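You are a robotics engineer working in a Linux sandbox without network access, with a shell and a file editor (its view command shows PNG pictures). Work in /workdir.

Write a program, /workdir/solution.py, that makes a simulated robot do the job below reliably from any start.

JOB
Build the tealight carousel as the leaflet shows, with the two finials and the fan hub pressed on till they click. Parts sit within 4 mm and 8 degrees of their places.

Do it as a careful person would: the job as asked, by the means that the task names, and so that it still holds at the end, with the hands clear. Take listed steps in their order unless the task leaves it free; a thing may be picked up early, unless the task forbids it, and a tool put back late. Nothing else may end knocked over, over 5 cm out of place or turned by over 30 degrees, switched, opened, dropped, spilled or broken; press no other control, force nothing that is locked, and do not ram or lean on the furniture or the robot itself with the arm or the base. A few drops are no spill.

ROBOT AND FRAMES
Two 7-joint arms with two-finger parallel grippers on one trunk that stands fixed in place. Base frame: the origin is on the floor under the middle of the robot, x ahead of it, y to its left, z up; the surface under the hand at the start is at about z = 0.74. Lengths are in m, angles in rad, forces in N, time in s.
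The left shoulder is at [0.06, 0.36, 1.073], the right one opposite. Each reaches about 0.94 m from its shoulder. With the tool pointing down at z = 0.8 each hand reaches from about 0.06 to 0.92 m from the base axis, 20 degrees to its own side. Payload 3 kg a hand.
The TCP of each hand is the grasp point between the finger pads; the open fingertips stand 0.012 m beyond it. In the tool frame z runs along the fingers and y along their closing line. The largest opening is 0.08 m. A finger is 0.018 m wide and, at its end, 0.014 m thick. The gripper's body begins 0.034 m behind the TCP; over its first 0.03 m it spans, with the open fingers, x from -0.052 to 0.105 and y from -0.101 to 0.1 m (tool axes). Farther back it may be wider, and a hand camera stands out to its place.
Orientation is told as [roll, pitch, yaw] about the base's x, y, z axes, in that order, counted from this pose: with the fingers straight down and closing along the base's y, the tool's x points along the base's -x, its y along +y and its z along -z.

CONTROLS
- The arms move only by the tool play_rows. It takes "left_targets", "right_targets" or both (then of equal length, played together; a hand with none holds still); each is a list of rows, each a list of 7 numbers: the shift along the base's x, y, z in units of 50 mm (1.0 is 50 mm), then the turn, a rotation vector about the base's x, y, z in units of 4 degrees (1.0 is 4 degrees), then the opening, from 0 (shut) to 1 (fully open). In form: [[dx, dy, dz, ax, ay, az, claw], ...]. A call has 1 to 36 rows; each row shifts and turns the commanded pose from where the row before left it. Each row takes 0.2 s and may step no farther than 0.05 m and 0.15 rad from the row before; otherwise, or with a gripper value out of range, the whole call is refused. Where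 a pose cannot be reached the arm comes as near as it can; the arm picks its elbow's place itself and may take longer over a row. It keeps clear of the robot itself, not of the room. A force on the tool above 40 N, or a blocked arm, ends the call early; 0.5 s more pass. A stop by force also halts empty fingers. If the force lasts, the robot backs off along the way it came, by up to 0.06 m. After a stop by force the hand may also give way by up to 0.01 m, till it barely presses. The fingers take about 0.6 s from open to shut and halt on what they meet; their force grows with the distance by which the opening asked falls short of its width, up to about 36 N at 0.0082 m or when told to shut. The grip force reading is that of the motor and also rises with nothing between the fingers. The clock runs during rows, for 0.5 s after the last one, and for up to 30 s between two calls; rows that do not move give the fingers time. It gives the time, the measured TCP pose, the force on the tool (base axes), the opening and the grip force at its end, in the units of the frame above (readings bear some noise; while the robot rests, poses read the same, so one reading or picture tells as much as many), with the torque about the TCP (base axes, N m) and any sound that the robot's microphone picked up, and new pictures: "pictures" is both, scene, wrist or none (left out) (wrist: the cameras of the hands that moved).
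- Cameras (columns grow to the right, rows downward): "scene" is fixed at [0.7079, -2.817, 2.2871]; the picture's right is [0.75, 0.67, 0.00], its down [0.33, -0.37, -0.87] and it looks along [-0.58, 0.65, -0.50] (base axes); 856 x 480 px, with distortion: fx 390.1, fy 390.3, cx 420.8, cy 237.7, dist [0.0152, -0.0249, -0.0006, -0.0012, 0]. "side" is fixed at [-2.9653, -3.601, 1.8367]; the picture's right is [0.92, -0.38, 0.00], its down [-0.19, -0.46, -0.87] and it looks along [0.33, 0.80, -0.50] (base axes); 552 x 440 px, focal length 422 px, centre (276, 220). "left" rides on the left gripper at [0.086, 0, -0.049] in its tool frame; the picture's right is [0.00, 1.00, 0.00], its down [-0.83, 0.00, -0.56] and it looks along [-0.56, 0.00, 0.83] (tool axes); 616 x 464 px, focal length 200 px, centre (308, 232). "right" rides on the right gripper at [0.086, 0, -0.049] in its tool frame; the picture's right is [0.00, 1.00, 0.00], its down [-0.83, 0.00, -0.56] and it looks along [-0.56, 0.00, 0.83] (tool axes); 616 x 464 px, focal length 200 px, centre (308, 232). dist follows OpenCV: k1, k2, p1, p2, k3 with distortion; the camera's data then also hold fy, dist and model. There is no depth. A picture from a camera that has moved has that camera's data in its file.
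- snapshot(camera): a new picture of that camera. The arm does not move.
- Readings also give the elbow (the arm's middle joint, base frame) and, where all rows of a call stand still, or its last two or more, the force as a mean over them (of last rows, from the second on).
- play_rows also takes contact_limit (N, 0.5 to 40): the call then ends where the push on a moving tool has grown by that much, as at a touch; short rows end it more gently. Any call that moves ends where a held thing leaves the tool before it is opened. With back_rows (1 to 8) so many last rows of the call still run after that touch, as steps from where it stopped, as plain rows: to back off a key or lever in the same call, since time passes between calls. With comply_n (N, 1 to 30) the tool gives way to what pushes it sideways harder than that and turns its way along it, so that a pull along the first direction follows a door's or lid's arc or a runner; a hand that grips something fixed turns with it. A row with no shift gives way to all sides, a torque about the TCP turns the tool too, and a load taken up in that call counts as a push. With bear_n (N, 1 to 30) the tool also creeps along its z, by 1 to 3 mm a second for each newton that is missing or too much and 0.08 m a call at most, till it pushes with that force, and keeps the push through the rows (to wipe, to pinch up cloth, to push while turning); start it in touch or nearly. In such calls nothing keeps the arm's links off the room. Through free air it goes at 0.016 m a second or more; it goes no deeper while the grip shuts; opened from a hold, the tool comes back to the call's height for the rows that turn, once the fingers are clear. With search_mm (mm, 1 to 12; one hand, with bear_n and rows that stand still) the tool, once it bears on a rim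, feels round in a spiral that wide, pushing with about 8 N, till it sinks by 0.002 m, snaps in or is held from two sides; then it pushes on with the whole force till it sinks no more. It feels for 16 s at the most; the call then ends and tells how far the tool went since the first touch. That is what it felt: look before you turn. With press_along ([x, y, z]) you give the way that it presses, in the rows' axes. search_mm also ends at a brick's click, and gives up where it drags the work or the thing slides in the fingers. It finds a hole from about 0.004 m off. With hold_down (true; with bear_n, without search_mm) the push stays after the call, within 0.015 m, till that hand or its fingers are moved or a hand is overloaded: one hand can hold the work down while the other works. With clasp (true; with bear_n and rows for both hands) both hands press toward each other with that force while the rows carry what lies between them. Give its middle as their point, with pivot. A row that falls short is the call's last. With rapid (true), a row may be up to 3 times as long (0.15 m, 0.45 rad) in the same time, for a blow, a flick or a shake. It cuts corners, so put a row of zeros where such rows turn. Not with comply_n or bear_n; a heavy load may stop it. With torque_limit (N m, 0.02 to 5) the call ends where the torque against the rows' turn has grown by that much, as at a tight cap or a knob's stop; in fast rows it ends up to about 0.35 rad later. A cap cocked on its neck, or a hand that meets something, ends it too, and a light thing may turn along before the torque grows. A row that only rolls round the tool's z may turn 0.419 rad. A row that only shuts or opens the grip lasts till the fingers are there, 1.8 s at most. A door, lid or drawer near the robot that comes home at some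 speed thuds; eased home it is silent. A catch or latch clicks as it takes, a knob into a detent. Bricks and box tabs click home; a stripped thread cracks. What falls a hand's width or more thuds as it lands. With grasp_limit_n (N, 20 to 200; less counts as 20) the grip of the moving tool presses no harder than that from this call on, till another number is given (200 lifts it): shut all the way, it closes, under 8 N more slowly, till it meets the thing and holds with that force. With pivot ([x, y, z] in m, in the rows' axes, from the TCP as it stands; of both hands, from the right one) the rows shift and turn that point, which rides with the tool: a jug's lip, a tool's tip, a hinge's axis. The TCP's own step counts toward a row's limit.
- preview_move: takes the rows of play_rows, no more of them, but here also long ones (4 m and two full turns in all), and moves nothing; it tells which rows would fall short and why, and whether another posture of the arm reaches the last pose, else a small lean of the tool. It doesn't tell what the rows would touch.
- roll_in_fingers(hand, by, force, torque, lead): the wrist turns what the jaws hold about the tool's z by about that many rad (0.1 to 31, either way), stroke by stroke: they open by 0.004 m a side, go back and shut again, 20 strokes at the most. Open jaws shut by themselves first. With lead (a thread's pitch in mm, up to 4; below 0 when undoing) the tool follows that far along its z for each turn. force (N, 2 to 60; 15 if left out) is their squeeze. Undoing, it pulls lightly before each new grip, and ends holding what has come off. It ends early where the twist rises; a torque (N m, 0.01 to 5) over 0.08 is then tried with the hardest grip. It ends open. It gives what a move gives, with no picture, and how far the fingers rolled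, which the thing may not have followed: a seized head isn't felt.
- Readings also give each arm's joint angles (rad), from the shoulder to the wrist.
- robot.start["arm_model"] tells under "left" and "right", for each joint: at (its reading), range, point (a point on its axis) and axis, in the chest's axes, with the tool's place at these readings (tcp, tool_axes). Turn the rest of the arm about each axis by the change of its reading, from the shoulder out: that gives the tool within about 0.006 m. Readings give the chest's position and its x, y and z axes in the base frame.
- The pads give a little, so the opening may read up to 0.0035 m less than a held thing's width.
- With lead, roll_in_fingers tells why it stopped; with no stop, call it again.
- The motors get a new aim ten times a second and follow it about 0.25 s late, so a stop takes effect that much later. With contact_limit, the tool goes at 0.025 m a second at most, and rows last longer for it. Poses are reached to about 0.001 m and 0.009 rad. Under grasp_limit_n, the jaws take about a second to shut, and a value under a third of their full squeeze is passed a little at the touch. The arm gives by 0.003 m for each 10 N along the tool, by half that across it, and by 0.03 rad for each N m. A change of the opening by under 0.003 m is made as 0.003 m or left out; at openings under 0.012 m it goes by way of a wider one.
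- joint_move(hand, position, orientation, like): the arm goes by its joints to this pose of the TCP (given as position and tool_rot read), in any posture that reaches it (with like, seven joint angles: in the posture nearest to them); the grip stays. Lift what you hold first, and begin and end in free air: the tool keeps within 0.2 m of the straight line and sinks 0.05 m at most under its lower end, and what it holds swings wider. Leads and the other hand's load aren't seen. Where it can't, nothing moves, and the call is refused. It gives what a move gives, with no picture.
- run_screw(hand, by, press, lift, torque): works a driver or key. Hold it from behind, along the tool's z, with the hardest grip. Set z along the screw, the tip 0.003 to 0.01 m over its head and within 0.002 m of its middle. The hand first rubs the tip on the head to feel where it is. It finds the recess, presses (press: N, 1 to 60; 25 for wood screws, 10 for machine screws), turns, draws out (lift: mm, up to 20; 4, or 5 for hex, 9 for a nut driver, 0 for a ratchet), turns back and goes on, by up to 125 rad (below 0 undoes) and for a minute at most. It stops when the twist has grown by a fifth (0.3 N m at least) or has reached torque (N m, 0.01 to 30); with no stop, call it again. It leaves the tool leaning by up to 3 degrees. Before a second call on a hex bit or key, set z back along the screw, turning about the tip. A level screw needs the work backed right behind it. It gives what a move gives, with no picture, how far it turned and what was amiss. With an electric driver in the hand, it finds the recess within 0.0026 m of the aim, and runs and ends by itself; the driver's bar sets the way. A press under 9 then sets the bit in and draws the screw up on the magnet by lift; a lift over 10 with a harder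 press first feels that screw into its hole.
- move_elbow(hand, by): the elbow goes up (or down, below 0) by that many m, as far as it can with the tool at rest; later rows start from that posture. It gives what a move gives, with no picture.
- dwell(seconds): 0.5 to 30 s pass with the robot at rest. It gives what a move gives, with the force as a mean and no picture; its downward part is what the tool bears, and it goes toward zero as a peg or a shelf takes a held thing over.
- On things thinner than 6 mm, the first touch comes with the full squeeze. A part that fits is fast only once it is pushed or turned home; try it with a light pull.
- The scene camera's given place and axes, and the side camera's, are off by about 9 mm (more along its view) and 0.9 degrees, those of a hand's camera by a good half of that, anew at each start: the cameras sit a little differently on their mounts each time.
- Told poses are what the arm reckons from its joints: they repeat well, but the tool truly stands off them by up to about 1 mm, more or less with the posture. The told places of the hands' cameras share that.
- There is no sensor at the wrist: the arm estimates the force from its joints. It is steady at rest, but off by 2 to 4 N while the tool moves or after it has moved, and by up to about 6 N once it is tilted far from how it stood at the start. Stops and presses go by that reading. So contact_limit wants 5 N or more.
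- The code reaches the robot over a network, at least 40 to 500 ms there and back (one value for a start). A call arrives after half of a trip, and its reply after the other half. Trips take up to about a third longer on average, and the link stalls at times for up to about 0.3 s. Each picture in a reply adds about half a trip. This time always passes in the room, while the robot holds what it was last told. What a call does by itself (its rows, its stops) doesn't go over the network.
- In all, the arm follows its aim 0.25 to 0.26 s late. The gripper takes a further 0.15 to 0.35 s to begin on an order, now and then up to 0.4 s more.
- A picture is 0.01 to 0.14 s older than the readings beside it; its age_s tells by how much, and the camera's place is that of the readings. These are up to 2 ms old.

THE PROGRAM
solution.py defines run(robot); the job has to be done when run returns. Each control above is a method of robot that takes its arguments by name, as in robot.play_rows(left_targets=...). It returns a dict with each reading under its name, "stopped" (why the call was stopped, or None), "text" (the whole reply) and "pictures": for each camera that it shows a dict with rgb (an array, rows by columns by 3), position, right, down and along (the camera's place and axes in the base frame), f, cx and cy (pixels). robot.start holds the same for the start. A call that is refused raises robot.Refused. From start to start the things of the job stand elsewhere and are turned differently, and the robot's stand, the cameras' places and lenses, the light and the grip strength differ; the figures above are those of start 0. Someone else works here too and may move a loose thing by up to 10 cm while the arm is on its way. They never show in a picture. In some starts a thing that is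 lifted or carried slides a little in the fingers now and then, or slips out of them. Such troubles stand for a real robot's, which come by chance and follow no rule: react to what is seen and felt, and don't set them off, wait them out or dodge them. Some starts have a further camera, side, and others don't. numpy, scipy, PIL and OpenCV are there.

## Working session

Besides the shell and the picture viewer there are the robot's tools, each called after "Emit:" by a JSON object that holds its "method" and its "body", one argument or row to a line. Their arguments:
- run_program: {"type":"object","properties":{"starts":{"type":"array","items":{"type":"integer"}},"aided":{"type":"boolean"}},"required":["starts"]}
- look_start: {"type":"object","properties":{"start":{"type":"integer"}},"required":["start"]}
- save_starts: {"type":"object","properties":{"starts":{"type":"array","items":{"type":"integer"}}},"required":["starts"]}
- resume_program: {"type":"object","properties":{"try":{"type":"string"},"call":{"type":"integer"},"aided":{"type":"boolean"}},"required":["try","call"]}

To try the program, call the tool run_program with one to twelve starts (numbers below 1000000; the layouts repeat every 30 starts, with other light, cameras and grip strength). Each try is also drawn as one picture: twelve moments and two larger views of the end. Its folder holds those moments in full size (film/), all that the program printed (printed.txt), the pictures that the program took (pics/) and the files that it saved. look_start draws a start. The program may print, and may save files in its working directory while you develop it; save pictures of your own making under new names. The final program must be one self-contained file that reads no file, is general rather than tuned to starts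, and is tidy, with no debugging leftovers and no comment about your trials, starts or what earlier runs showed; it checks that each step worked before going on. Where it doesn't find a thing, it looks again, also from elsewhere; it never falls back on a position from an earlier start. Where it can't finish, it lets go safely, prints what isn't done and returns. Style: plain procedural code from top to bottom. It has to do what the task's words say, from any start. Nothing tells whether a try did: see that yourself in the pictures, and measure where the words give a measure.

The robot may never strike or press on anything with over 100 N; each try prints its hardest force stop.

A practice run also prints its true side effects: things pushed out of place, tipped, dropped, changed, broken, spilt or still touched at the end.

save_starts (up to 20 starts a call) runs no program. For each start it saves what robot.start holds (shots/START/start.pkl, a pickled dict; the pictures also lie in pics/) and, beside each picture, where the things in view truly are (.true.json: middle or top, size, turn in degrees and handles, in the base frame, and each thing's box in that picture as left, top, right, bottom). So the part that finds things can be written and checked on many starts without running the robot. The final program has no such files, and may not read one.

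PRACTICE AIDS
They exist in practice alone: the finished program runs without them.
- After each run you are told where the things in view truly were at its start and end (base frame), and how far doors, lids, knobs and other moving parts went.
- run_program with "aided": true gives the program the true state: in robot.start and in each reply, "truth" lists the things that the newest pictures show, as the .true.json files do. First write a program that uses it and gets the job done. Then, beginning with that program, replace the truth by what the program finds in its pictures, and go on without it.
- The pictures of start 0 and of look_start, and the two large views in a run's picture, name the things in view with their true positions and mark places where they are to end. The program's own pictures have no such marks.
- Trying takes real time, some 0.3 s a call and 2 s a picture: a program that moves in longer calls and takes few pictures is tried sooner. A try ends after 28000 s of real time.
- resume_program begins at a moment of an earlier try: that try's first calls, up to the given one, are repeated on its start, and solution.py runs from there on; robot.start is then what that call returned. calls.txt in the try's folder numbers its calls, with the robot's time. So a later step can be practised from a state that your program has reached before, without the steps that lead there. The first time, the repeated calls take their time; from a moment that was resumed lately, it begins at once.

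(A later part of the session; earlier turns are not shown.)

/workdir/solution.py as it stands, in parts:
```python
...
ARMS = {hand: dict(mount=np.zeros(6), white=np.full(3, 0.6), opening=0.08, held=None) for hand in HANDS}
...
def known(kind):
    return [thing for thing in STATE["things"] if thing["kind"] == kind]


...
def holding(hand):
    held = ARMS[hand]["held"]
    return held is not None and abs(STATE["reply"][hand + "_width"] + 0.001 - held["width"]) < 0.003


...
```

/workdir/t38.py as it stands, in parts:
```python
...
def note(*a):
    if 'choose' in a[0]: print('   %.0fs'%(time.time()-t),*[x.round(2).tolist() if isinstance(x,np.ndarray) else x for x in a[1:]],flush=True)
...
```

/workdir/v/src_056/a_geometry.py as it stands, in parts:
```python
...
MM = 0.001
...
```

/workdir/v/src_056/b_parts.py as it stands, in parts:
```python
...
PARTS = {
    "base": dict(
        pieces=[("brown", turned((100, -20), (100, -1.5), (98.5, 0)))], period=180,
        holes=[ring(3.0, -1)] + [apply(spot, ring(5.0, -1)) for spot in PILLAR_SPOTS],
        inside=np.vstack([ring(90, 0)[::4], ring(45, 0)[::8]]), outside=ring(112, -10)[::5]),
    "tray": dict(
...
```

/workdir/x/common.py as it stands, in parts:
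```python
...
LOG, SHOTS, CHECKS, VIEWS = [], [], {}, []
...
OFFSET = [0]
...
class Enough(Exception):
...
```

View /workdir/v/r.png

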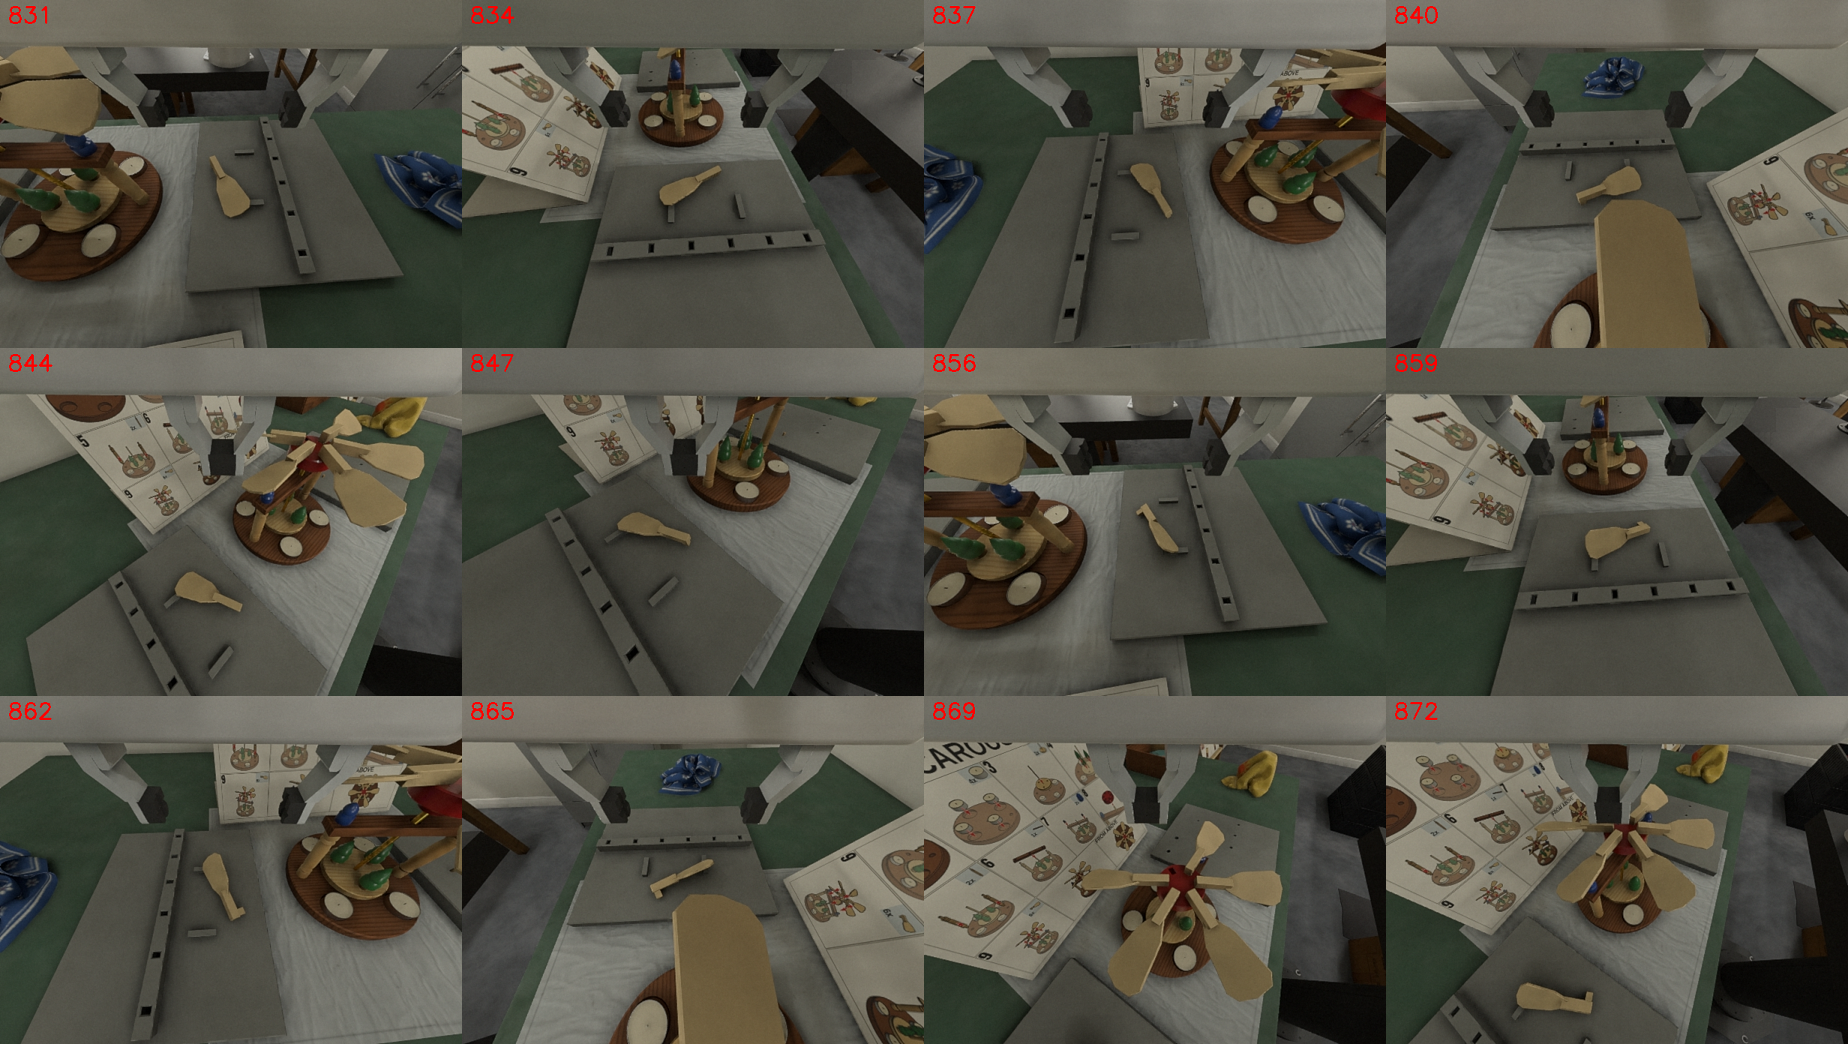

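```bash
cd /workdir
cat build.py x/drop.py x/only1.py x/common.py; cat t38.py; cat slips.py
```

```text
#!/usr/bin/env python3
# build.py final | dev [extra files] | resume RUN:CALL[:refind] ... [extra files]
import sys,glob,pickle,base64,os
import numpy as np
text=''.join(open(f).read() for f in sorted(glob.glob('/workdir/src/[a-y]_*.py')))
mode=sys.argv[1]; extra=sys.argv[2:]
if mode=='final':
    text=''.join(l for l in text.splitlines(True) if '#DEV' not in l)
else:
    resumes=[]
    for spec in [e for e in extra if ':' in e]:
        run,call,*refind=spec.split(':'); call=int(call)
        st=pickle.load(open(f'/workdir/runs/{run}/state.pkl','rb'))
        log=pickle.load(open(f'/workdir/runs/{run}/log.pkl','rb'))
        r=log[call-1-st.get('offset',0)]
        k=call-1-st.get('offset',0)
        while 'left_position' not in log[k]: k-=1
        r=log[k]
        key=[float(x) for x in list(r['left_position'])+list(r['right_position'])+[r['time']/1000]]
        resumes.append((call,base64.b64encode(st['checks'][call]).decode(),key,refind))
    extra=[e for e in extra if ':' not in e]
    text+=''.join(open(f).read() for f in extra)+open('/workdir/x/common.py').read()+f'RESUMES = {resumes!r}\n'
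open('/workdir/solution.py','w').write(text.rstrip()+'\n')


DROP = dict(dice=None, kinds=None, skip={})
DROP_KINDS, DROP_COUNT = ["tree", "pillar", "finial", "vane"], 4
def FAULT(robot, k):
    h = "left" if "left_targets" in k else "right"
    rows, held = k[h + "_targets"], ARMS[h]["held"]
    if DROP["dice"] is None:
        DROP["dice"] = np.random.default_rng(int(robot.start["pictures"]["left"]["rgb"].sum()) if robot.start.get("pictures") else 1)
        DROP["kinds"] = [str(x) for x in DROP["dice"].permutation(DROP_KINDS)[:DROP_COUNT]]
        DROP["skip"] = {x: int(DROP["dice"].integers(0, KIT[x][0])) for x in DROP["kinds"]}
    if not held or held["kind"] not in DROP["kinds"] or len(rows) < 10 or len(k) > 2 or not holding(h):
        return None
    if sum(bool(t["host"]) for t in known(held["kind"])) < DROP["skip"][held["kind"]]:
        return None
    DROP["kinds"].remove(held["kind"])
    n = int(DROP["dice"].integers(1, min(14, len(rows) - 1)))
    rows = [list(r) for r in rows[:n + 3]]
    for r in rows[n:]:
        r[6] = min(1.0, (held["width"] + 0.012) / 0.08)
    robot.play_rows(**{h + "_targets": rows}, pictures="none")
    r = dict(robot.play_rows(**{h + "_targets": [[0] * 6 + [0.0]] * 3}, pictures="none"))
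    r["stopped"] = "forced drop"
    note("SAY dropped", held["kind"], "at call", len(LOG) + OFFSET[0], np.round(r[h + "_position"], 3), r[h + "_width"])
    return r

class OnlyFirst:
    kind = None
    def __contains__(self, tag):
        self.kind = self.kind or tag
        return tag == self.kind
ONLY = OnlyFirst()


import pickle, base64, copy, time, traceback
LOG, SHOTS, CHECKS, VIEWS = [], [], {}, []
NOTES = open("notes.txt", "w")
OFFSET = [0]
FAULT = globals().get("FAULT")
T0 = time.time()
def note(*a):
    print(*[np.round(x, 4).tolist() if isinstance(x, np.ndarray) else x for x in a], file=NOTES, flush=True)
def say(*a):
    if a[0] != "enough": return note("SAY", *a)
    note("SAY", *a); print(*a)
class Spy:
    def __init__(self, robot):
        self.robot = robot; self.start = robot.start; self.Refused = robot.Refused
    def __getattr__(self, name):
        def call(**k):
            try:
                r = (name == "play_rows" and FAULT and FAULT(self.robot, k)) or getattr(self.robot, name)(**k)
            except self.Refused as e:
                note("  refused", name, e); raise
            if name in ("play_rows", "joint_move", "move_elbow"):
                h = "left" if "left_targets" in k or k.get("hand") == "left" else "right"
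                extra = {a: b for a, b in r.items() if not a.startswith(("left_", "right_", "chest")) and "allow a turn" not in a and "head pan" not in a and "stops so far" not in a and a not in ("time", "stopped", "text", "pictures", "truth", "head pan tilt")}
                note("  #%d" % (len(LOG) + 1 + OFFSET[0]), name[0], h[0], len(k.get(h + "_targets", [])), {a: b for a, b in k.items() if "targets" not in a and a != "pictures"} or "",
                     "t=%.1f" % r["time"], r[h + "_position"], np.degrees(r[h + "_tool_rot"]).round(1), "F", np.array(r[h + "_ft_force"]).round(1), "w", r[h + "_width"], r[h + "_grip_force"], r["stopped"] or "", extra or "", r[h + "_elbow"] if name == "move_elbow" else "", "PIC%d" % len(VIEWS) if r.get("pictures") else "")
            elif "fall short" in r.get("text", ""):
                note("  preview", r["text"][:300].replace("\n", " "))
            LOG.append({**r, "pictures": {c: {a: b for a, b in p.items() if a != "rgb"} for c, p in r.get("pictures", {}).items()}})
            return r
        return call
plain_view = make_view
def make_view(*a):
    view = plain_view(*a)
    view["index"] = len(VIEWS)
    VIEWS.append(len(LOG) - 1)
    return view
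def record(tag, thing, views, pose, good):
    things = copy.deepcopy((STATE["things"], ARMS))
    SHOTS.append(dict(tag=tag, call=len(LOG) + OFFSET[0], thing=[k for k, t in enumerate(STATE["things"]) if t is thing], kind=thing["kind"], views=[v["index"] for v in views], pose=pose, good=good, state=things))
class Enough(Exception):
    pass
def checkpoint(tag):
    n = len(LOG) + OFFSET[0]
    if tag not in globals().get("ONLY", STEPS):
        raise Enough()
    note("CHECKPOINT", n, tag, "real %.0f" % (time.time() - T0))
    CHECKS[n] = pickle.dumps((ARMS, {k: v for k, v in STATE.items() if k not in ("robot", "views", "reply")}))
plain_stock = take_stock
def take_stock():
    r = STATE["robot"].start
    if not RESUMES or r["time"] < 1:
        return plain_stock()
    key = np.r_[r["left_position"], r["right_position"], r["time"] / 1000]
    call, blob, _, refind = min(RESUMES, key=lambda each: norm(key - each[2]))
    arms, state = pickle.loads(base64.b64decode(blob))
    OFFSET[0] = call
    ARMS.update(arms); STATE.update(state)
    for kind in refind:
        thing = [t for t in known(kind) if not t["host"]][-1]
        STATE["things"] = others(thing)
        search(middle_of(thing), [kind])
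    return True
plain_run = run
def run(robot):
    try:
        plain_run(Spy(robot))
    except Enough:
        say("enough")
    except Exception:
        note(traceback.format_exc()); print(traceback.format_exc()[-600:])
    finally:
        pickle.dump(LOG, open("log.pkl", "wb"))
        pickle.dump(dict(offset=OFFSET[0], shots=SHOTS, checks=CHECKS, things=STATE["things"], arms=ARMS), open("state.pkl", "wb"))
# replan offline at a checkpoint: t38.py RUN:call:kind
from rv import *
import dev,sys,time,pickle
def note(*a):
    if 'choose' in a[0]: print('   %.0fs'%(time.time()-t),*[x.round(2).tolist() if isinstance(x,np.ndarray) else x for x in a[1:]],flush=True)
dev.note=note
for spec in sys.argv[1:]:
    run,call,kind=spec.split(':'); st=pickle.load(open(f'runs/{run}/state.pkl','rb'))
    call=min(st['checks'],key=lambda c:abs(c-int(call)))
    arms,state=pickle.loads(st['checks'][call]); ARMS.update(arms); STATE.update(state)
    th=max((x for x in known(kind) if not x['host']),key=lambda x:tilt(x['pose'])); t=time.time()
    print(run,call,(middle_of(th)/MM).round(),round(tilt(th['pose'])),round(heading(th['pose'][:3,2])),'base',known('base')[0]['pose'][:2,3].round(3))
    for k,tg in enumerate(destinations(th)):
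        c=choose(th,alike(kind,th['pose']),tg,0)
        if c: print('   stage',k,'grasp at',(c[2][:3,3]/MM).round(),c[3]['host'] and c[3]['host']['kind']); break
import glob,re,sys
n=0
for f in sorted(glob.glob('/workdir/runs/0*/notes.txt')):
    run=f.split('/')[-2]
    if run[:3] not in sys.argv[1:]: continue
    L=open(f).read().splitlines(); kind=None; n+=1; out=[]
    for i,l in enumerate(L):
        if l.startswith('CHECKPOINT'): kind=l.split()[2]
        if 'held thing left' in l:
            row=re.search(r'row (\d+)',l).group(1); pos=re.search(r't=\S+ (\[.*?\])',l).group(1)
            c=next((x for x in L[i:] if x.startswith('  cand '+kind) and x.endswith('True') and float(x.split('good ')[1].split()[0])>0.6),'')
            m=re.search(r'\] (\d+) score.*low (\S+)',c)
            out.append('%s r%s/%s z%.2f ->%s'%(kind,row,l.split()[3],eval(pos)[2],m and m.groups()))
    if out: print(run,'; '.join(out))
print(n,'runs')
```

```bash
cd /workdir && cat src/d_motion.py src/e_room.py
```

```text
# ---------------------------------------------------------------- moving

SHOULDERS = {"left": np.array([0.06, 0.36, 1.073]), "right": np.array([0.06, -0.36, 1.073])}
WRIST_MIDDLE = {"left": -45.0, "right": 45.0}
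ROW_UNITS = np.array([0.05] * 3 + [4.0] * 3)
ARMS = {hand: dict(mount=np.zeros(6), white=np.full(3, 0.6), opening=0.08, held=None) for hand in HANDS}
STATE = dict(robot=None, reply=None, hand=None, aim=None, table=0.74, things=[])


def tool_now(hand):
    return tool_of(STATE["reply"], hand)


def aim_of(hand):
    """The commanded pose; that of a hand that has been idle is where it stands."""
    return STATE["aim"] if STATE["hand"] == hand else tool_now(hand)


def coordinates(hand, tool):
    """x, y, z, yaw, pitch and roll of a tool pose, the yaw counted as the wrist's last joint would turn."""
    roll, pitch, yaw = Rotation.from_matrix((tool @ FINGERS_DOWN)[:3, :3]).as_euler("xyz", degrees=True)
    middle = heading(tool[:3, 3] - SHOULDERS[hand]) + WRIST_MIDDLE[hand]
    return np.r_[tool[:3, 3], middle + wrapped(yaw - middle), pitch, roll]


def between(hand, start, end, stride, turn=8.0):
    """Tool poses from start to end, at most so far apart and turned so far against each other."""
    start, end = coordinates(hand, start), coordinates(hand, end)
    count = np.ceil(max(norm((end - start)[:3]) / stride, np.abs(end - start)[3:].sum() / turn, 1))
    return [frame(each[:3], *each[3:]) @ FINGERS_DOWN for each in np.linspace(start, end, int(count) + 1)[1:]]


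def rows_along(hand, poses):
    claw = float(np.clip(ARMS[hand]["opening"] / 0.08, 0, 1))
    return [(step_between(start, end) / ROW_UNITS).tolist() + [claw]
            for start, end in zip([aim_of(hand)] + poses, poses)]


def play(hand, poses, pictures="none", **options):
    """Moves the tool through the poses, one a row unless they lie too far apart. Gives the last reply."""
    while True:
        poses = [each for start, end in zip([aim_of(hand)] + poses, poses)
                 for each in between(hand, start, end, 0.048, 8.4)]
        part, poses = poses[:36], poses[36:]
        reply = STATE["robot"].play_rows(**{hand + "_targets": rows_along(hand, part)}, **options,
                                         pictures="none" if poses else pictures)
        aim, tool = part[-1], tool_of(reply, hand)
        if reply["stopped"]:
            line = np.vstack([np.linspace(start[:3, 3], end[:3, 3], 20)
                              for start, end in zip([aim_of(hand)] + part, part)])
            nearest = np.argmin(norm(line - tool[:3, 3], axis=1))
            aim = shifted(part[nearest // 20], line[nearest] - part[nearest // 20][:3, 3])
        error = step_between(aim, tool)
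        aim = nudged(aim, error * (1 if norm(error[:3]) > 1.3 * MM or norm(error[3:]) > 0.7 else 0.3))
        STATE.update(reply=reply, hand=hand, aim=aim)
        if not poses or reply["stopped"] or norm(step_between(part[-1], tool)[:3]) > 0.01:
            return reply


def move(hand, *goals, stride=0.04, still=0, **options):
    """Moves the tool in straight lines through the goals."""
    poses = [aim_of(hand)]
    for goal in goals:
        poses += between(hand, poses[-1], goal, stride)
    return play(hand, poses[1:] + poses[-1:] * still, **options)


def grip(hand, opening):
    """Sets the fingers' opening and gives the one they reach."""
    ARMS[hand]["opening"] = opening
    return play(hand, [aim_of(hand)] * 2)[hand + "_width"]


def view_here(hand):
    """Lets the hand come to rest and takes a view."""
    reply = play(hand, [aim_of(hand)] * 2, pictures="wrist")
    return make_view(reply, reply["pictures"][hand], hand, ARMS[hand]["mount"], ARMS[hand]["white"])


# ---------------------------------------------------------------- keeping clear

FAR = 0.03
UPPER_ARM, FOREARM = 0.327, 0.393
FOLDED, STRETCHED, BENT_BACK, MOST_LEAN = 0.19, 0.71, -10, 76
PARKED = {hand: frame([0.33, side * 0.55, 1.05]) @ FINGERS_DOWN for hand, side in zip(HANDS, (1, -1))}
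PALM = [block((-23, 23), (-102, 102), (-33, -50)), block((-33, 33), (-102, 102), (-50, -100)),
        block((-53, 0), (-17, 17), (-39, -76)), block((68, 106), (-15, 15), (-33, -70)),
        np.vstack([block((70, 90), (-7, 7), [-60]), block((20, 45), (-7, 7), [-115])]),
        turned((46, -100), (60, -170), (60, -280))]


def solid(pieces):
    """Convex pieces as their face planes and as points along their edges, for measuring gaps."""
    hulls = [ConvexHull(corners) for corners in pieces]
    points = np.vstack(pieces + [
        np.linspace(hull.points[hull.simplices], hull.points[np.roll(hull.simplices, 1, axis=1)], 40).reshape(-1, 3)
        for hull in hulls])
    points = points[np.unique(np.round(points / 0.004), axis=0, return_index=True)[1]]
    return dict(points=points, planes=[np.unique(hull.equations.round(6), axis=0) for hull in hulls],
                low=points.min(axis=0) - FAR, high=points.max(axis=0) + FAR, radius=norm(points, axis=1).max())


@lru_cache(maxsize=None)
def solid_of(kind, pegs=True):
    return solid(PALM if kind == "palm" else [corners for colour, corners in PARTS[kind]["pieces"] if colour or pegs])


@lru_cache(maxsize=None)
def fingers(opening):
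    return solid(finger_pieces(opening))


def distance_to(shape, points):
    points = points[((points > shape["low"]) & (points < shape["high"])).all(axis=1)]
    if not len(points):
        return FAR
    return min((points @ planes[:, :3].T + planes[:, 3]).max(axis=1).min() for planes in shape["planes"])


def gap(shape, pose, things):
    """The least distance, up to FAR, from a solid at a pose to the table and the things."""
    least = min(FAR, apply(pose, shape["points"])[:, 2].min() - STATE["table"])
    for thing in things:
        other = solid_of(thing["kind"])
        relative = inv(thing["pose"]) @ pose
        if norm(relative[:3, 3]) < shape["radius"] + other["radius"] + FAR:
            least = min(least, distance_to(other, apply(relative, shape["points"])),
                        distance_to(shape, apply(inv(relative), other["points"])))
    return least


def others(*things):
    return [each for each in STATE["things"] if not any(each is thing for thing in things)]


def hand_gap(hand, tool):
    """The least distance from the hand and what it holds to anything else."""
    held = ARMS[hand]["held"]
    shapes = [(solid_of("palm"), tool), (fingers(held["width"] if held else round(ARMS[hand]["opening"], 3)), tool)]
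    if held:
        shapes.append((solid_of(held["kind"]), tool @ held["hold"]))
    return min(gap(shape, pose, others(held)) for shape, pose in shapes)


def stretch(hand, tool):
    """The distance from the shoulder to the wrist, and how far the hand bends in from the line of the forearm."""
    axis = tool[..., :3, 2]
    arm = tool[..., :3, 3] - 0.207 * axis - SHOULDERS[hand]
    along, across = (arm * axis).sum(axis=-1), norm(np.cross(arm, axis), axis=-1) - 0.088
    length = np.hypot(along, across)
    forearm = np.arccos(np.clip((length ** 2 + FOREARM ** 2 - UPPER_ARM ** 2) / (2 * length * FOREARM), -1, 1))
    return length, np.degrees(np.arctan2(across, along) - forearm) - 12


def lean_of(tool):
    return 180 - tilt(tool)


def twist(hand, tool):
    """How far the wrist's last joint is from the middle of its range."""
    return abs(wrapped(heading(-tool[..., 0]) - heading(tool[..., :3, 3] - SHOULDERS[hand]) - WRIST_MIDDLE[hand]))


def within_reach(hand, tool):
    """The pose shifted level, if need be, till the arm is neither stretched nor folded and its wrist not bent back."""
    outward = toward(heading(tool[:3, 3] - 0.207 * tool[:3, 2] - SHOULDERS[hand]))
    for _ in range(8):
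        length, bend = stretch(hand, tool)
        tool = shifted(tool, outward * (np.clip(length, FOLDED, STRETCHED) - length + 0.004 * max(BENT_BACK - bend, 0)))
    return tool


def way(hand, start, goal, height):
    """Tool poses that lead up to a height, across and down to the goal."""
    up, over = (raised(pose, max(height - pose[2, 3], 0)) for pose in (start, goal))
    poses = between(hand, start, up, 0.02) + [up] + between(hand, up, over, 0.035) + [over]
    return [within_reach(hand, pose) for pose in poses + between(hand, over, goal, 0.02)[:-1]] + [goal]


def feasible(hand, poses):
    """Asks the robot whether the arm can follow these poses."""
    some = [poses[k] for k in np.unique(np.linspace(0, len(poses) - 1, 30).round().astype(int))]
    try:
        reply = STATE["robot"].preview_move(**{hand + "_targets": rows_along(hand, some)})
    except STATE["robot"].Refused:
        return False
    return not any("fall short" in key for key in reply)


def lowest_way(hand, goal):
    """The lowest way to the goal that keeps clear of everything."""
    start = aim_of(hand)
    for height in np.arange(max(start[2, 3], goal[2, 3]), 1.17, 0.015):
        across = between(hand, *(raised(pose, height - pose[2, 3]) for pose in (start, goal)), 0.02)
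        if all(hand_gap(hand, within_reach(hand, pose)) > 0.014 for pose in across):
            return way(hand, start, goal, height)
    return way(hand, start, goal, 1.17)


def raise_elbow(hand):
    """Brings the elbow back over the arm if it has swung aside."""
    aside = toward(heading(tool_now(hand)[:3, 3] - SHOULDERS[hand]) + 90)
    if abs((STATE["reply"][hand + "_elbow"] - SHOULDERS[hand]) @ aside) > 0.1:
        STATE["reply"] = STATE["robot"].move_elbow(hand=hand, by=0.2)
        STATE.update(hand=hand, aim=tool_now(hand))


def unfold(hand):
    """Takes an arm that has turned over in itself high above the table and into its usual posture. Tells if it did."""
    joints, tool = STATE["reply"][hand + "_joint angles"], aim_of(hand)
    if max(abs(joints[2]), abs(joints[4])) < 1.2:
        return False
    bearing = heading(tool[:3, 3] - SHOULDERS[hand])
    home = SHOULDERS[hand] + 0.42 * toward(bearing) + 0.03 * UP
    for ahead in (0.0, 0.05, 0.1, 0.15):
        poses = between(hand, tool, shifted(tool, ahead * toward(bearing) + (home[2] - tool[2, 3]) * UP), 0.02)
        if feasible(hand, poses):
            play(hand, poses)
            break
    say("unfold", hand, "at call", len(LOG) + OFFSET[0], np.round(joints, 2))  #DEV
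    try:
        STATE["reply"] = STATE["robot"].joint_move(
            hand=hand, position=home.tolist(), orientation=[0, 0, np.radians(bearing)],
            like=[-np.radians(bearing), -0.2, 0, 2.3, 0, 1.0, 0])
    except STATE["robot"].Refused:
        return False
    STATE.update(hand=hand, aim=tool_now(hand))
    return True


def go(hand, goal):
    """Takes the hand to the goal by the lowest clear way. Tells if it got there."""
    if lean_of(goal) > MOST_LEAN:
        return False
    for attempt in range(2):
        poses = lowest_way(hand, goal)
        if feasible(hand, poses):
            stopped = play(hand, poses)["stopped"]
            if stopped or norm(step_between(tool_now(hand), goal)[:3]) < 0.005:
                return not stopped
        if attempt or not unfold(hand):
            return False


def park(hand):
    if apart(tool_now(hand), PARKED[hand]) > 0.05:
        if not go(hand, PARKED[hand]):
            play(hand, lowest_way(hand, PARKED[hand]))
        raise_elbow(hand)


def make_room(hand):
    park(HANDS[1 - HANDS.index(hand)])


def travel(hand, goal):
    """Takes the hand to the goal, with the other one out of its way. Tells if it got there."""
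    make_room(hand)
    return go(hand, goal)


def look_from(hand, tool):
    """A view from this tool pose, or from as near above it as is safe; no view where the arm can't get there."""
    make_room(hand)
    for lift in np.arange(0, 0.2, 0.01):
        goal = within_reach(hand, raised(tool, lift))
        if hand_gap(hand, goal) > 0.018:
            return [view_here(hand)] if twist(hand, goal) < 160 and go(hand, goal) else []
    return []


def camera_at(place, yaw, lean=0.0, roll=0.0):
    """The tool pose that has the hand's camera at this place."""
    return frame(place, yaw, -lean, roll) @ FINGERS_DOWN @ frame(-CAMERA_PLACE)
```

```bash
cd /workdir && cat rv.py | head -40; cat src/a_geometry.py; grep -n "def finger_pieces" -B12 -A12 src/c_vision.py; grep -n "def attitudes" -A22 src/c_vision.py;  grep -n "def along_axis" -A12 src/c_vision.py; grep -n "def resting" -A8 src/c_vision.py; grep -n "def climb" -A22 src/c_vision.py;  grep -n "def best_fit" -A18 src/c_vision.py
```

```text
#!/usr/bin/env python3
# rv.py RUN [kind[:tag] | a-b] [size] [cols]: overlays of the fits
from dev import *
def load(run):
    st=pickle.load(open(f'runs/{run}/state.pkl','rb')); log=pickle.load(open(f'runs/{run}/log.pkl','rb'))
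    rs=[r for r in log if r['pictures']]
    for h in HANDS:
        files=sorted(glob.glob(f'runs/{run}/pics/*_{h}.png'),key=lambda f:int(f.split('/')[-1].split('_')[0]))
        mine=[r for r in rs if h in r['pictures']]
        for r,f in zip(mine,files[len(files)-len(mine):]): r['pictures'][h]['file']=f
    return st,rs
def view_of(rs,k,arms):
    r=rs[k]; h=list(r['pictures'])[0]; p=r['pictures'][h]
    p['rgb']=cv2.imread(p['file'])[:,:,::-1].copy()
    v=make_view(r,p,h,arms[h]['mount'],arms[h]['white']); v['index']=k
    return v
def setup(sh,rs):
    import copy
    th,arms=copy.deepcopy(sh['state']); STATE['things']=th; ARMS.update(arms); STATE['table']=known('base')[0]['pose'][2,3]-.02
    return [view_of(rs,k,arms) for k in sh['views']],(th[sh['thing'][0]] if sh['thing'] else None)
if __name__=='__main__':
    run=sys.argv[1]; sel=sys.argv[2]; size=int(sys.argv[3]) if len(sys.argv)>3 else 400; cols=int(sys.argv[4]) if len(sys.argv)>4 else 4
    st,rs=load(run); ims=[]
    for i,sh in enumerate(st['shots']):
        if sel[0].isdigit():
            a,b=map(int,sel.split('-'))
            if not a<=sh['call']<=b: continue
        elif sh['kind']!=sel.split(':')[0] or (':' in sel and sh['tag']!=sel.split(':')[1]): continue
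        views,thing=setup(sh,rs)
        if sh['tag']=='locate': views=unhidden(views,thing)
        for v in views:
            try: im=draw(v,[(PARTS[sh['kind']],sh['pose'])],size,15)
            except Exception as e: continue
            cv2.putText(im,f"{i} #{sh['call']} {sh['tag']} v{v['index']} {sh['good']:.2f}",(3,14),0,0.5,(0,255,0),1); ims.append(im)
    mont(ims[:24],'v/r.png',cols)
"""Builds the tealight carousel in the leaflet's order with the two hand cameras.

Poses are 4 x 4 matrices in the base frame, lengths are in metres and angles in
degrees. The shapes of the parts and of the hand are written in millimetres.
"""
from functools import lru_cache
from itertools import product
from operator import itemgetter

import cv2
import numpy as np
from numpy.linalg import inv, norm
from scipy.optimize import least_squares
from scipy.spatial import ConvexHull
from scipy.spatial.distance import cdist
from scipy.spatial.transform import Rotation

MM = 0.001
HANDS = ("left", "right")
UP = np.array([0.0, 0.0, 1.0])


# ---------------------------------------------------------------- geometry

def frame(position=(0, 0, 0), yaw=0.0, pitch=0.0, roll=0.0):
    pose = np.eye(4)
    pose[:3, :3] = Rotation.from_euler("xyz", [roll, pitch, yaw], degrees=True).as_matrix()
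    pose[:3, 3] = position
    return pose


def apply(pose, points):
    return np.asarray(points, float) @ pose[:3, :3].T + pose[:3, 3]


def shifted(pose, by):
    result = pose.copy()
    result[..., :3, 3] += by
    return result


def raised(pose, by):
    return shifted(pose, by * UP)


def nudged(pose, step):
    """The pose shifted by step[:3] and turned about its own origin by the rotation vector step[3:]."""
    result = pose.copy()
    result[:3, :3] = Rotation.from_rotvec(step[3:], degrees=True).as_matrix() @ pose[:3, :3]
    result[:3, 3] += step[:3]
    return result


def step_between(start, end):
    turn = Rotation.from_matrix(end[:3, :3] @ start[:3, :3].T).as_rotvec(degrees=True)
    return np.r_[end[:3, 3] - start[:3, 3], turn]


def heading(vector):
    return np.degrees(np.arctan2(vector[..., 1], vector[..., 0]))


def toward(angle):
    return np.array([np.cos(np.radians(angle)), np.sin(np.radians(angle)), 0.0])


def wrapped(angle, period=360.0):
    return (angle + period / 2) % period - period / 2


def tilt(pose):
    return np.degrees(np.arccos(np.clip(pose[..., 2, 2], -1, 1)))


def apart(a, b):
    """Horizontal distance between two poses."""
    return norm(a[:2, 3] - b[:2, 3])


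def ring(radius, z):
    angle = np.linspace(0, 2 * np.pi, int(24 + radius), endpoint=False)
    return MM * np.c_[radius * np.cos(angle), radius * np.sin(angle), np.full(len(angle), z)]


def turned(*profile):
    """Corners of a convex turned piece, given as (radius, height) pairs."""
    return np.vstack([ring(radius, z) for radius, z in profile])


def block(xs, ys, zs):
    return MM * np.array([[x, y, z] for x in xs for y in ys for z in zs], float)


def border(half_x, half_y, z):
    """Points round a rectangle."""
    steps = np.linspace(-0.9, 0.9, 7)
    return np.vstack([block(half_x * steps, (-half_y, half_y), [z]), block((-half_x, half_x), half_y * steps, [z])])


23-    local = (points - view["camera"][:3, 3]) @ view["camera"][:3, :3]
24-    return view["centre"] + view["f"] * local[..., :2] / np.maximum(local[..., 2:], 0.005)
25-
26-
27-def sample(image, pixels):
28-    """An 8-bit image's values, from 0 to 1, at pixel positions of any shape; 0 outside it."""
29-    flat = np.clip(pixels, -9, 9999).reshape(-1, 2).astype(np.float32)
30-    grid = np.pad(flat, ((0, 512 - len(flat) % 512), (0, 0))).reshape(-1, 512, 2)
31-    values = cv2.remap(image, grid, None, cv2.INTER_LINEAR) / np.float32(255)
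32-    return values.reshape(-1, *image.shape[2:])[:len(flat)].reshape(pixels.shape[:-1] + image.shape[2:])
33-
34-
35:def finger_pieces(opening):
36-    return [(corners + [0, opening / 2, 0]) * [1, side, 1] for corners in FINGER for side in (1, -1)]
37-
38-
39-def place_camera(view, mount):
40-    view["camera"] = np.eye(4)
41-    view["camera"][:3, :3] = view["axes"] @ Rotation.from_rotvec(mount[3:], degrees=True).as_matrix()
42-    view["camera"][:3, 3] = apply(view["tool"], CAMERA_PLACE + mount[:3])
43-
44-
45-def masked(view, pieces):
46-    """The view with these pieces, given by their corners in the room, left out of account."""
47-    free = view["free"].copy()
319:def attitudes(part, tumbled):
320-    """The ways in which a part may lie, as rotation matrices."""
321-    yaws = np.arange(0, 360, 20)
322-    if not tumbled:
323-        angles = [(0, 0, yaw) for yaw in np.arange(0, part["period"] if part["period"] >= 180 else 1, 10)]
324-    elif "lies" in part:
325-        angles = [(0, part["lies"], yaw) for yaw in yaws]
326-    elif part["period"] >= 180:
327-        angles = list(product(range(0, part["period"], 45), (0, 30), yaws))
328-    else:
329-        angles = [(0, 0, 0), (180, 0, 0)] + [(0, pitch, yaw) for pitch in range(23, 160, 22) for yaw in yaws]
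330-    return Rotation.from_euler("xyz", angles, degrees=True).as_matrix()
331-
332-
333-def lattice(centre, reach, step):
334-    axes = [middle + np.arange(-span, span + 1e-6, step) for middle, span in zip(centre, reach)]
335-    return np.stack(np.meshgrid(*axes, indexing="ij"), axis=-1).reshape(-1, 3)
336-
337-
338-def corners_of(thing):
339-    return [apply(thing["pose"], corners) for _, corners in PARTS[thing["kind"]]["pieces"]]
340-
341-
236:def along_axis(part, pose):
237-    axis = toward(0) if part["period"] >= 180 else UP
238-    return [pose @ frame(by * MM * axis) for by in (0, 8, -8, 16, -16)]
239-
240-
241-def best_fit(views, part, starts, play, pivot=None):
242-    """Measures a part from the first of these poses and, if that leaves doubt, from the others too."""
243-    pose, good = measure(views, part, starts[0], play, pivot)
244-    rivals = [measure(views, part, start, play, pivot) for start in starts[1:] if good < 0.62]
245-    return max([(pose, good)] + [rival for rival in rivals if rival[1] > good + 0.2], key=itemgetter(1))
246-
247-
248-def solve_mount(views, base):
356:def resting(height):
357-    """Whether a part whose lowest point is this high lies on the table, on a tray, or on the base or in its recess."""
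358-    return (np.abs(height - STATE["table"]) < 0.0035) | (np.abs(height - STATE["table"] - 0.0175) < 0.0055)
359-
360-
303:def climb(views, part, place, turn, play):
304-    """Betters a rough pose by trying poses round it."""
305-    dice = np.random.default_rng(0)
306-    for size in (1.0, 0.6, 0.35, 0.2):
307-        steps = np.vstack([np.zeros(6), dice.uniform(-size, size, (150, 6)) * play])
308-        places = place + MM * steps[:, :3]
309-        turns = Rotation.from_rotvec(steps[:, 3:], degrees=True).as_matrix() @ turn
310-        scores = pose_scores(views, part, places, turns)
311-        best = np.argmax(np.where(scores >= scores.max() - 0.01, -norm(
312-            places - places[scores >= scores.max() - 0.01].mean(axis=0), axis=1), -np.inf))
313-        place, turn = places[best], turns[best]
314-    pose = np.eye(4)
315-    pose[:3, :3], pose[:3, 3] = turn, place - turn @ probes(part)[1].mean(axis=0)
316-    return pose, scores[best]
317-
318-
319-def attitudes(part, tumbled):
320-    """The ways in which a part may lie, as rotation matrices."""
321-    yaws = np.arange(0, 360, 20)
322-    if not tumbled:
323-        angles = [(0, 0, yaw) for yaw in np.arange(0, part["period"] if part["period"] >= 180 else 1, 10)]
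324-    elif "lies" in part:
325-        angles = [(0, part["lies"], yaw) for yaw in yaws]
241:def best_fit(views, part, starts, play, pivot=None):
242-    """Measures a part from the first of these poses and, if that leaves doubt, from the others too."""
243-    pose, good = measure(views, part, starts[0], play, pivot)
244-    rivals = [measure(views, part, start, play, pivot) for start in starts[1:] if good < 0.62]
245-    return max([(pose, good)] + [rival for rival in rivals if rival[1] > good + 0.2], key=itemgetter(1))
246-
247-
248-def solve_mount(views, base):
249-    """Finds how the camera truly sits on the hand from several views of the base.
250-
251-    Gives the mounting error, the base's pose and its support.
252-    """
253-    scale = np.array([10 * MM] * 3 + [1.0] * 3 + [20 * MM, 20 * MM, 5 * MM, 10.0])
254-    values = np.zeros(10)
255-
256-    def arrange(trial):
257-        trial = trial * scale
258-        for view in views:
259-            place_camera(view, trial[:6])
```

```bash
cd /workdir && cat dev.py | head -30; sed -n 1,22p src/c_vision.py; cat > t41.py <<'E'
# stable poses of the vane on a flat surface
from dev import *
P=PARTS['vane']['pieces']
vol=[];cen=[]
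for _,c in P:
    h=ConvexHull(c); pts=np.random.default_rng(0).uniform(c.min(0),c.max(0),(200000,3))
    ins=(pts@h.equations[:,:3].T+h.equations[:,3]).max(1)<0
    vol.append(h.volume); cen.append(pts[ins].mean(0))
com=np.average(cen,0,vol); print('com',com/MM,np.array(vol)/MM**3)
C=np.vstack([c for _,c in P])-com
rng=np.random.default_rng(1); res={}
for d in rng.normal(size=(400,3)):
    d/=norm(d)   # up direction in the part's frame: descend the height of com
    f=lambda u:-(C@u).min()
    st=0.05
    while st>0.0005:
        cand=d+st*rng.normal(size=(60,3)); cand/=norm(cand,axis=1)[:,None]
        hs=-(cand@C.T).min(1)
        if hs.min()<f(d)-1e-8: d=cand[hs.argmin()]
        else: st*=0.6
    key=(round(np.degrees(np.arctan2(d[1],d[2]))/4)*4,round(np.degrees(-np.arcsin(d[0]))/3)*3)
    res.setdefault(key,[]).append(f(d))
for k in sorted(res): print('roll,pitch',k,len(res[k]),'com h %.1f'%(np.mean(res[k])/MM))
E
python3 t41.py
```

```text
import glob,sys,time,pickle
exec(''.join(open(f).read() for f in sorted(glob.glob('/workdir/src/[a-y]_*.py'))))
from ds import loadrun
from mont import mont
np.set_printoptions(precision=2,suppress=True,linewidth=170)
def draw(view,items,scale=3,pad=25,span=2,gain=None):
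    "items: [(part,pose)] ; crop around them, rot180"
    P=np.vstack([o[2] for part,pose in items for o in outlines(view,part,pose)])
    x0,y0=np.clip(P.min(0)-pad,0,[600,450]).astype(int);x1,y1=np.clip(P.max(0)+pad,[x0+8,y0+8],[616,464]).astype(int)
    im=np.clip(view['rgb'][y0:y1,x0:x1,::-1]*(gain or 170/255/view['white'].mean()),0,255).astype('u1')
    if scale>20: scale=scale/max(im.shape[:2])
    im=cv2.resize(im,None,fx=scale,fy=scale,interpolation=cv2.INTER_CUBIC)
    for part,pose in items:
        for o in outlines(view,part,pose):
            for u in o[2]:
                q=((u-[x0,y0]+.5)*scale-.5); cv2.circle(im,(int(q[0]*8),int(q[1]*8)),6,(0,255,255) if sample(view['free'],u[None])[0]>.99 else (255,0,255),-1,cv2.LINE_AA,3)
    return im[::-1,::-1].copy()
def whiteof(views,base):
    pts=apply(base,np.array([0.12*toward(a)-0.02*UP for a in range(0,360,5)]))
    c=np.vstack([sample(v['rgb'],project(v,pts))[sample(v['free'],project(v,pts))>.99] for v in views])
    c=c[np.ptp(np.log(c+5),axis=1)<0.25]
    return np.median(c[c.sum(1)>=np.median(c.sum(1))],0)
_mv=make_view
def make_view(r,p,h,m,w):
    w=np.array(w,float); return _mv(r,p,h,m,w/255 if w.max()>2 else w)
def dataset(s):
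    L=loadrun(f'runs/007_start{s}'); cal=pickle.load(open(f'runs/007_start{s}/cal.pkl','rb'))
    return {h:[make_view(r,r['pictures'][h],h,cal[h][0],cal[h][1]) for hh,r in L if hh==h] for h in HANDS},cal['right'][2]
def rect(view,o,u,v,ur,vr,res=1.0,grid=50):
    a=np.arange(ur[0],ur[1],res)*MM;b=np.arange(vr[1],vr[0],-res)*MM
# ---------------------------------------------------------------- seeing

CAMERA_PLACE = np.array([0.086, 0.0, -0.049])
FINGERS_DOWN = np.diag([-1.0, 1.0, -1.0, 1.0])
FINGER = [block((-9.5, 9.5), (0, 14), (12.7, -5)),
          np.vstack([block((-10, 10), (6, 15), [-5]), block((-11, 11), (13, 27), (-18, -36))])]


def tool_of(reply, hand):
    roll, pitch, yaw = np.degrees(reply[hand + "_tool_rot"])
    return frame(reply[hand + "_position"], yaw, pitch, roll) @ FINGERS_DOWN


def make_view(reply, picture, hand, mount, white):
    axes = Rotation.from_matrix(np.c_[picture["right"], picture["down"], picture["along"]]).as_matrix()
    view = dict(hand=hand, tool=tool_of(reply, hand), opening=reply[hand + "_width"], axes=axes, f=picture["f"],
                centre=np.array([picture["cx"], picture["cy"]]) - 0.5, rgb=np.uint8(picture["rgb"]),
                white=np.float32(white), maps={})
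    return aim_view(view, mount)


def project(view, points):
com [37.37  0.01  5.37] [4842.86 4808.7   519.12]
roll,pitch (-176, -90) 1 com h 43.5
roll,pitch (-72, -6) 59 com h 11.4
roll,pitch (-68, -3) 2 com h 11.4
roll,pitch (-64, -90) 1 com h 43.5
roll,pitch (-64, -3) 2 com h 11.4
roll,pitch (-56, 0) 1 com h 11.2
roll,pitch (-52, 0) 1 com h 11.1
roll,pitch (-48, 3) 1 com h 11.0
roll,pitch (-44, 3) 1 com h 10.8
roll,pitch (-32, 9) 1 com h 10.0
roll,pitch (-28, 9) 92 com h 9.8
roll,pitch (48, -90) 1 com h 43.5
roll,pitch (76, -90) 1 com h 43.5
roll,pitch (124, -90) 1 com h 43.5
roll,pitch (168, 0) 235 com h 7.1
```

```bash
cd /workdir && cat > x/vdrop.py <<'E'


# data only: lets four of the vanes go on their way and leaves them where they fall
DROP = dict(dice=None, which=None, count=0, last=None)
def FAULT(robot, k):
    h = "left" if "left_targets" in k else "right"
    rows, held = k[h + "_targets"], ARMS[h]["held"]
    if DROP["dice"] is None:
        DROP["dice"] = np.random.default_rng(int(robot.start["pictures"]["left"]["rgb"].sum()) if robot.start.get("pictures") else 1)
        DROP["which"] = set(DROP["dice"].permutation(6)[:4].tolist())
    if not held or held["kind"] != "vane" or len(rows) < 10 or len(k) > 2 or not holding(h) or held is DROP["last"]:
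        return None
    DROP["last"] = held; DROP["count"] += 1
    if DROP["count"] - 1 not in DROP["which"]:
        return None
    n = int(DROP["dice"].integers(1, min(14, len(rows) - 3)))
    rows = [list(r) for r in rows[:n + 3]]
    for r in rows[n:]:
        r[6] = min(1.0, (held["width"] + 0.006) / 0.08)
    robot.play_rows(**{h + "_targets": rows}, pictures="none")
    r = dict(robot.play_rows(**{h + "_targets": [[0] * 6 + [0.0]] * 3}, pictures="none"))
    r["stopped"] = "forced drop"
    note("SAY dropped", held["kind"], "row", n, "of", len(k[h + "_targets"]), "at call", len(LOG) + OFFSET[0], np.round(r[h + "_position"], 3), r[h + "_width"])
    return r
plain_next = next_move
def next_move(kind):
    global loose
    if kind != "vane":
        return plain_next(kind)
    if not DROP["count"]:
        for t in known("vane"): t["racked"] = True
    keep = loose
    loose = lambda kind: [t for t in keep(kind) if t.get("racked")]
    try:
        thing, choice = plain_next(kind)
    finally:
        loose = keep
    if choice is None:
        raise Enough()
    return thing, choice
E
./build.py dev x/vdrop.py && python3 -c "import ast;ast.parse(open('solution.py').read())"
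```

```text
(no output)
```

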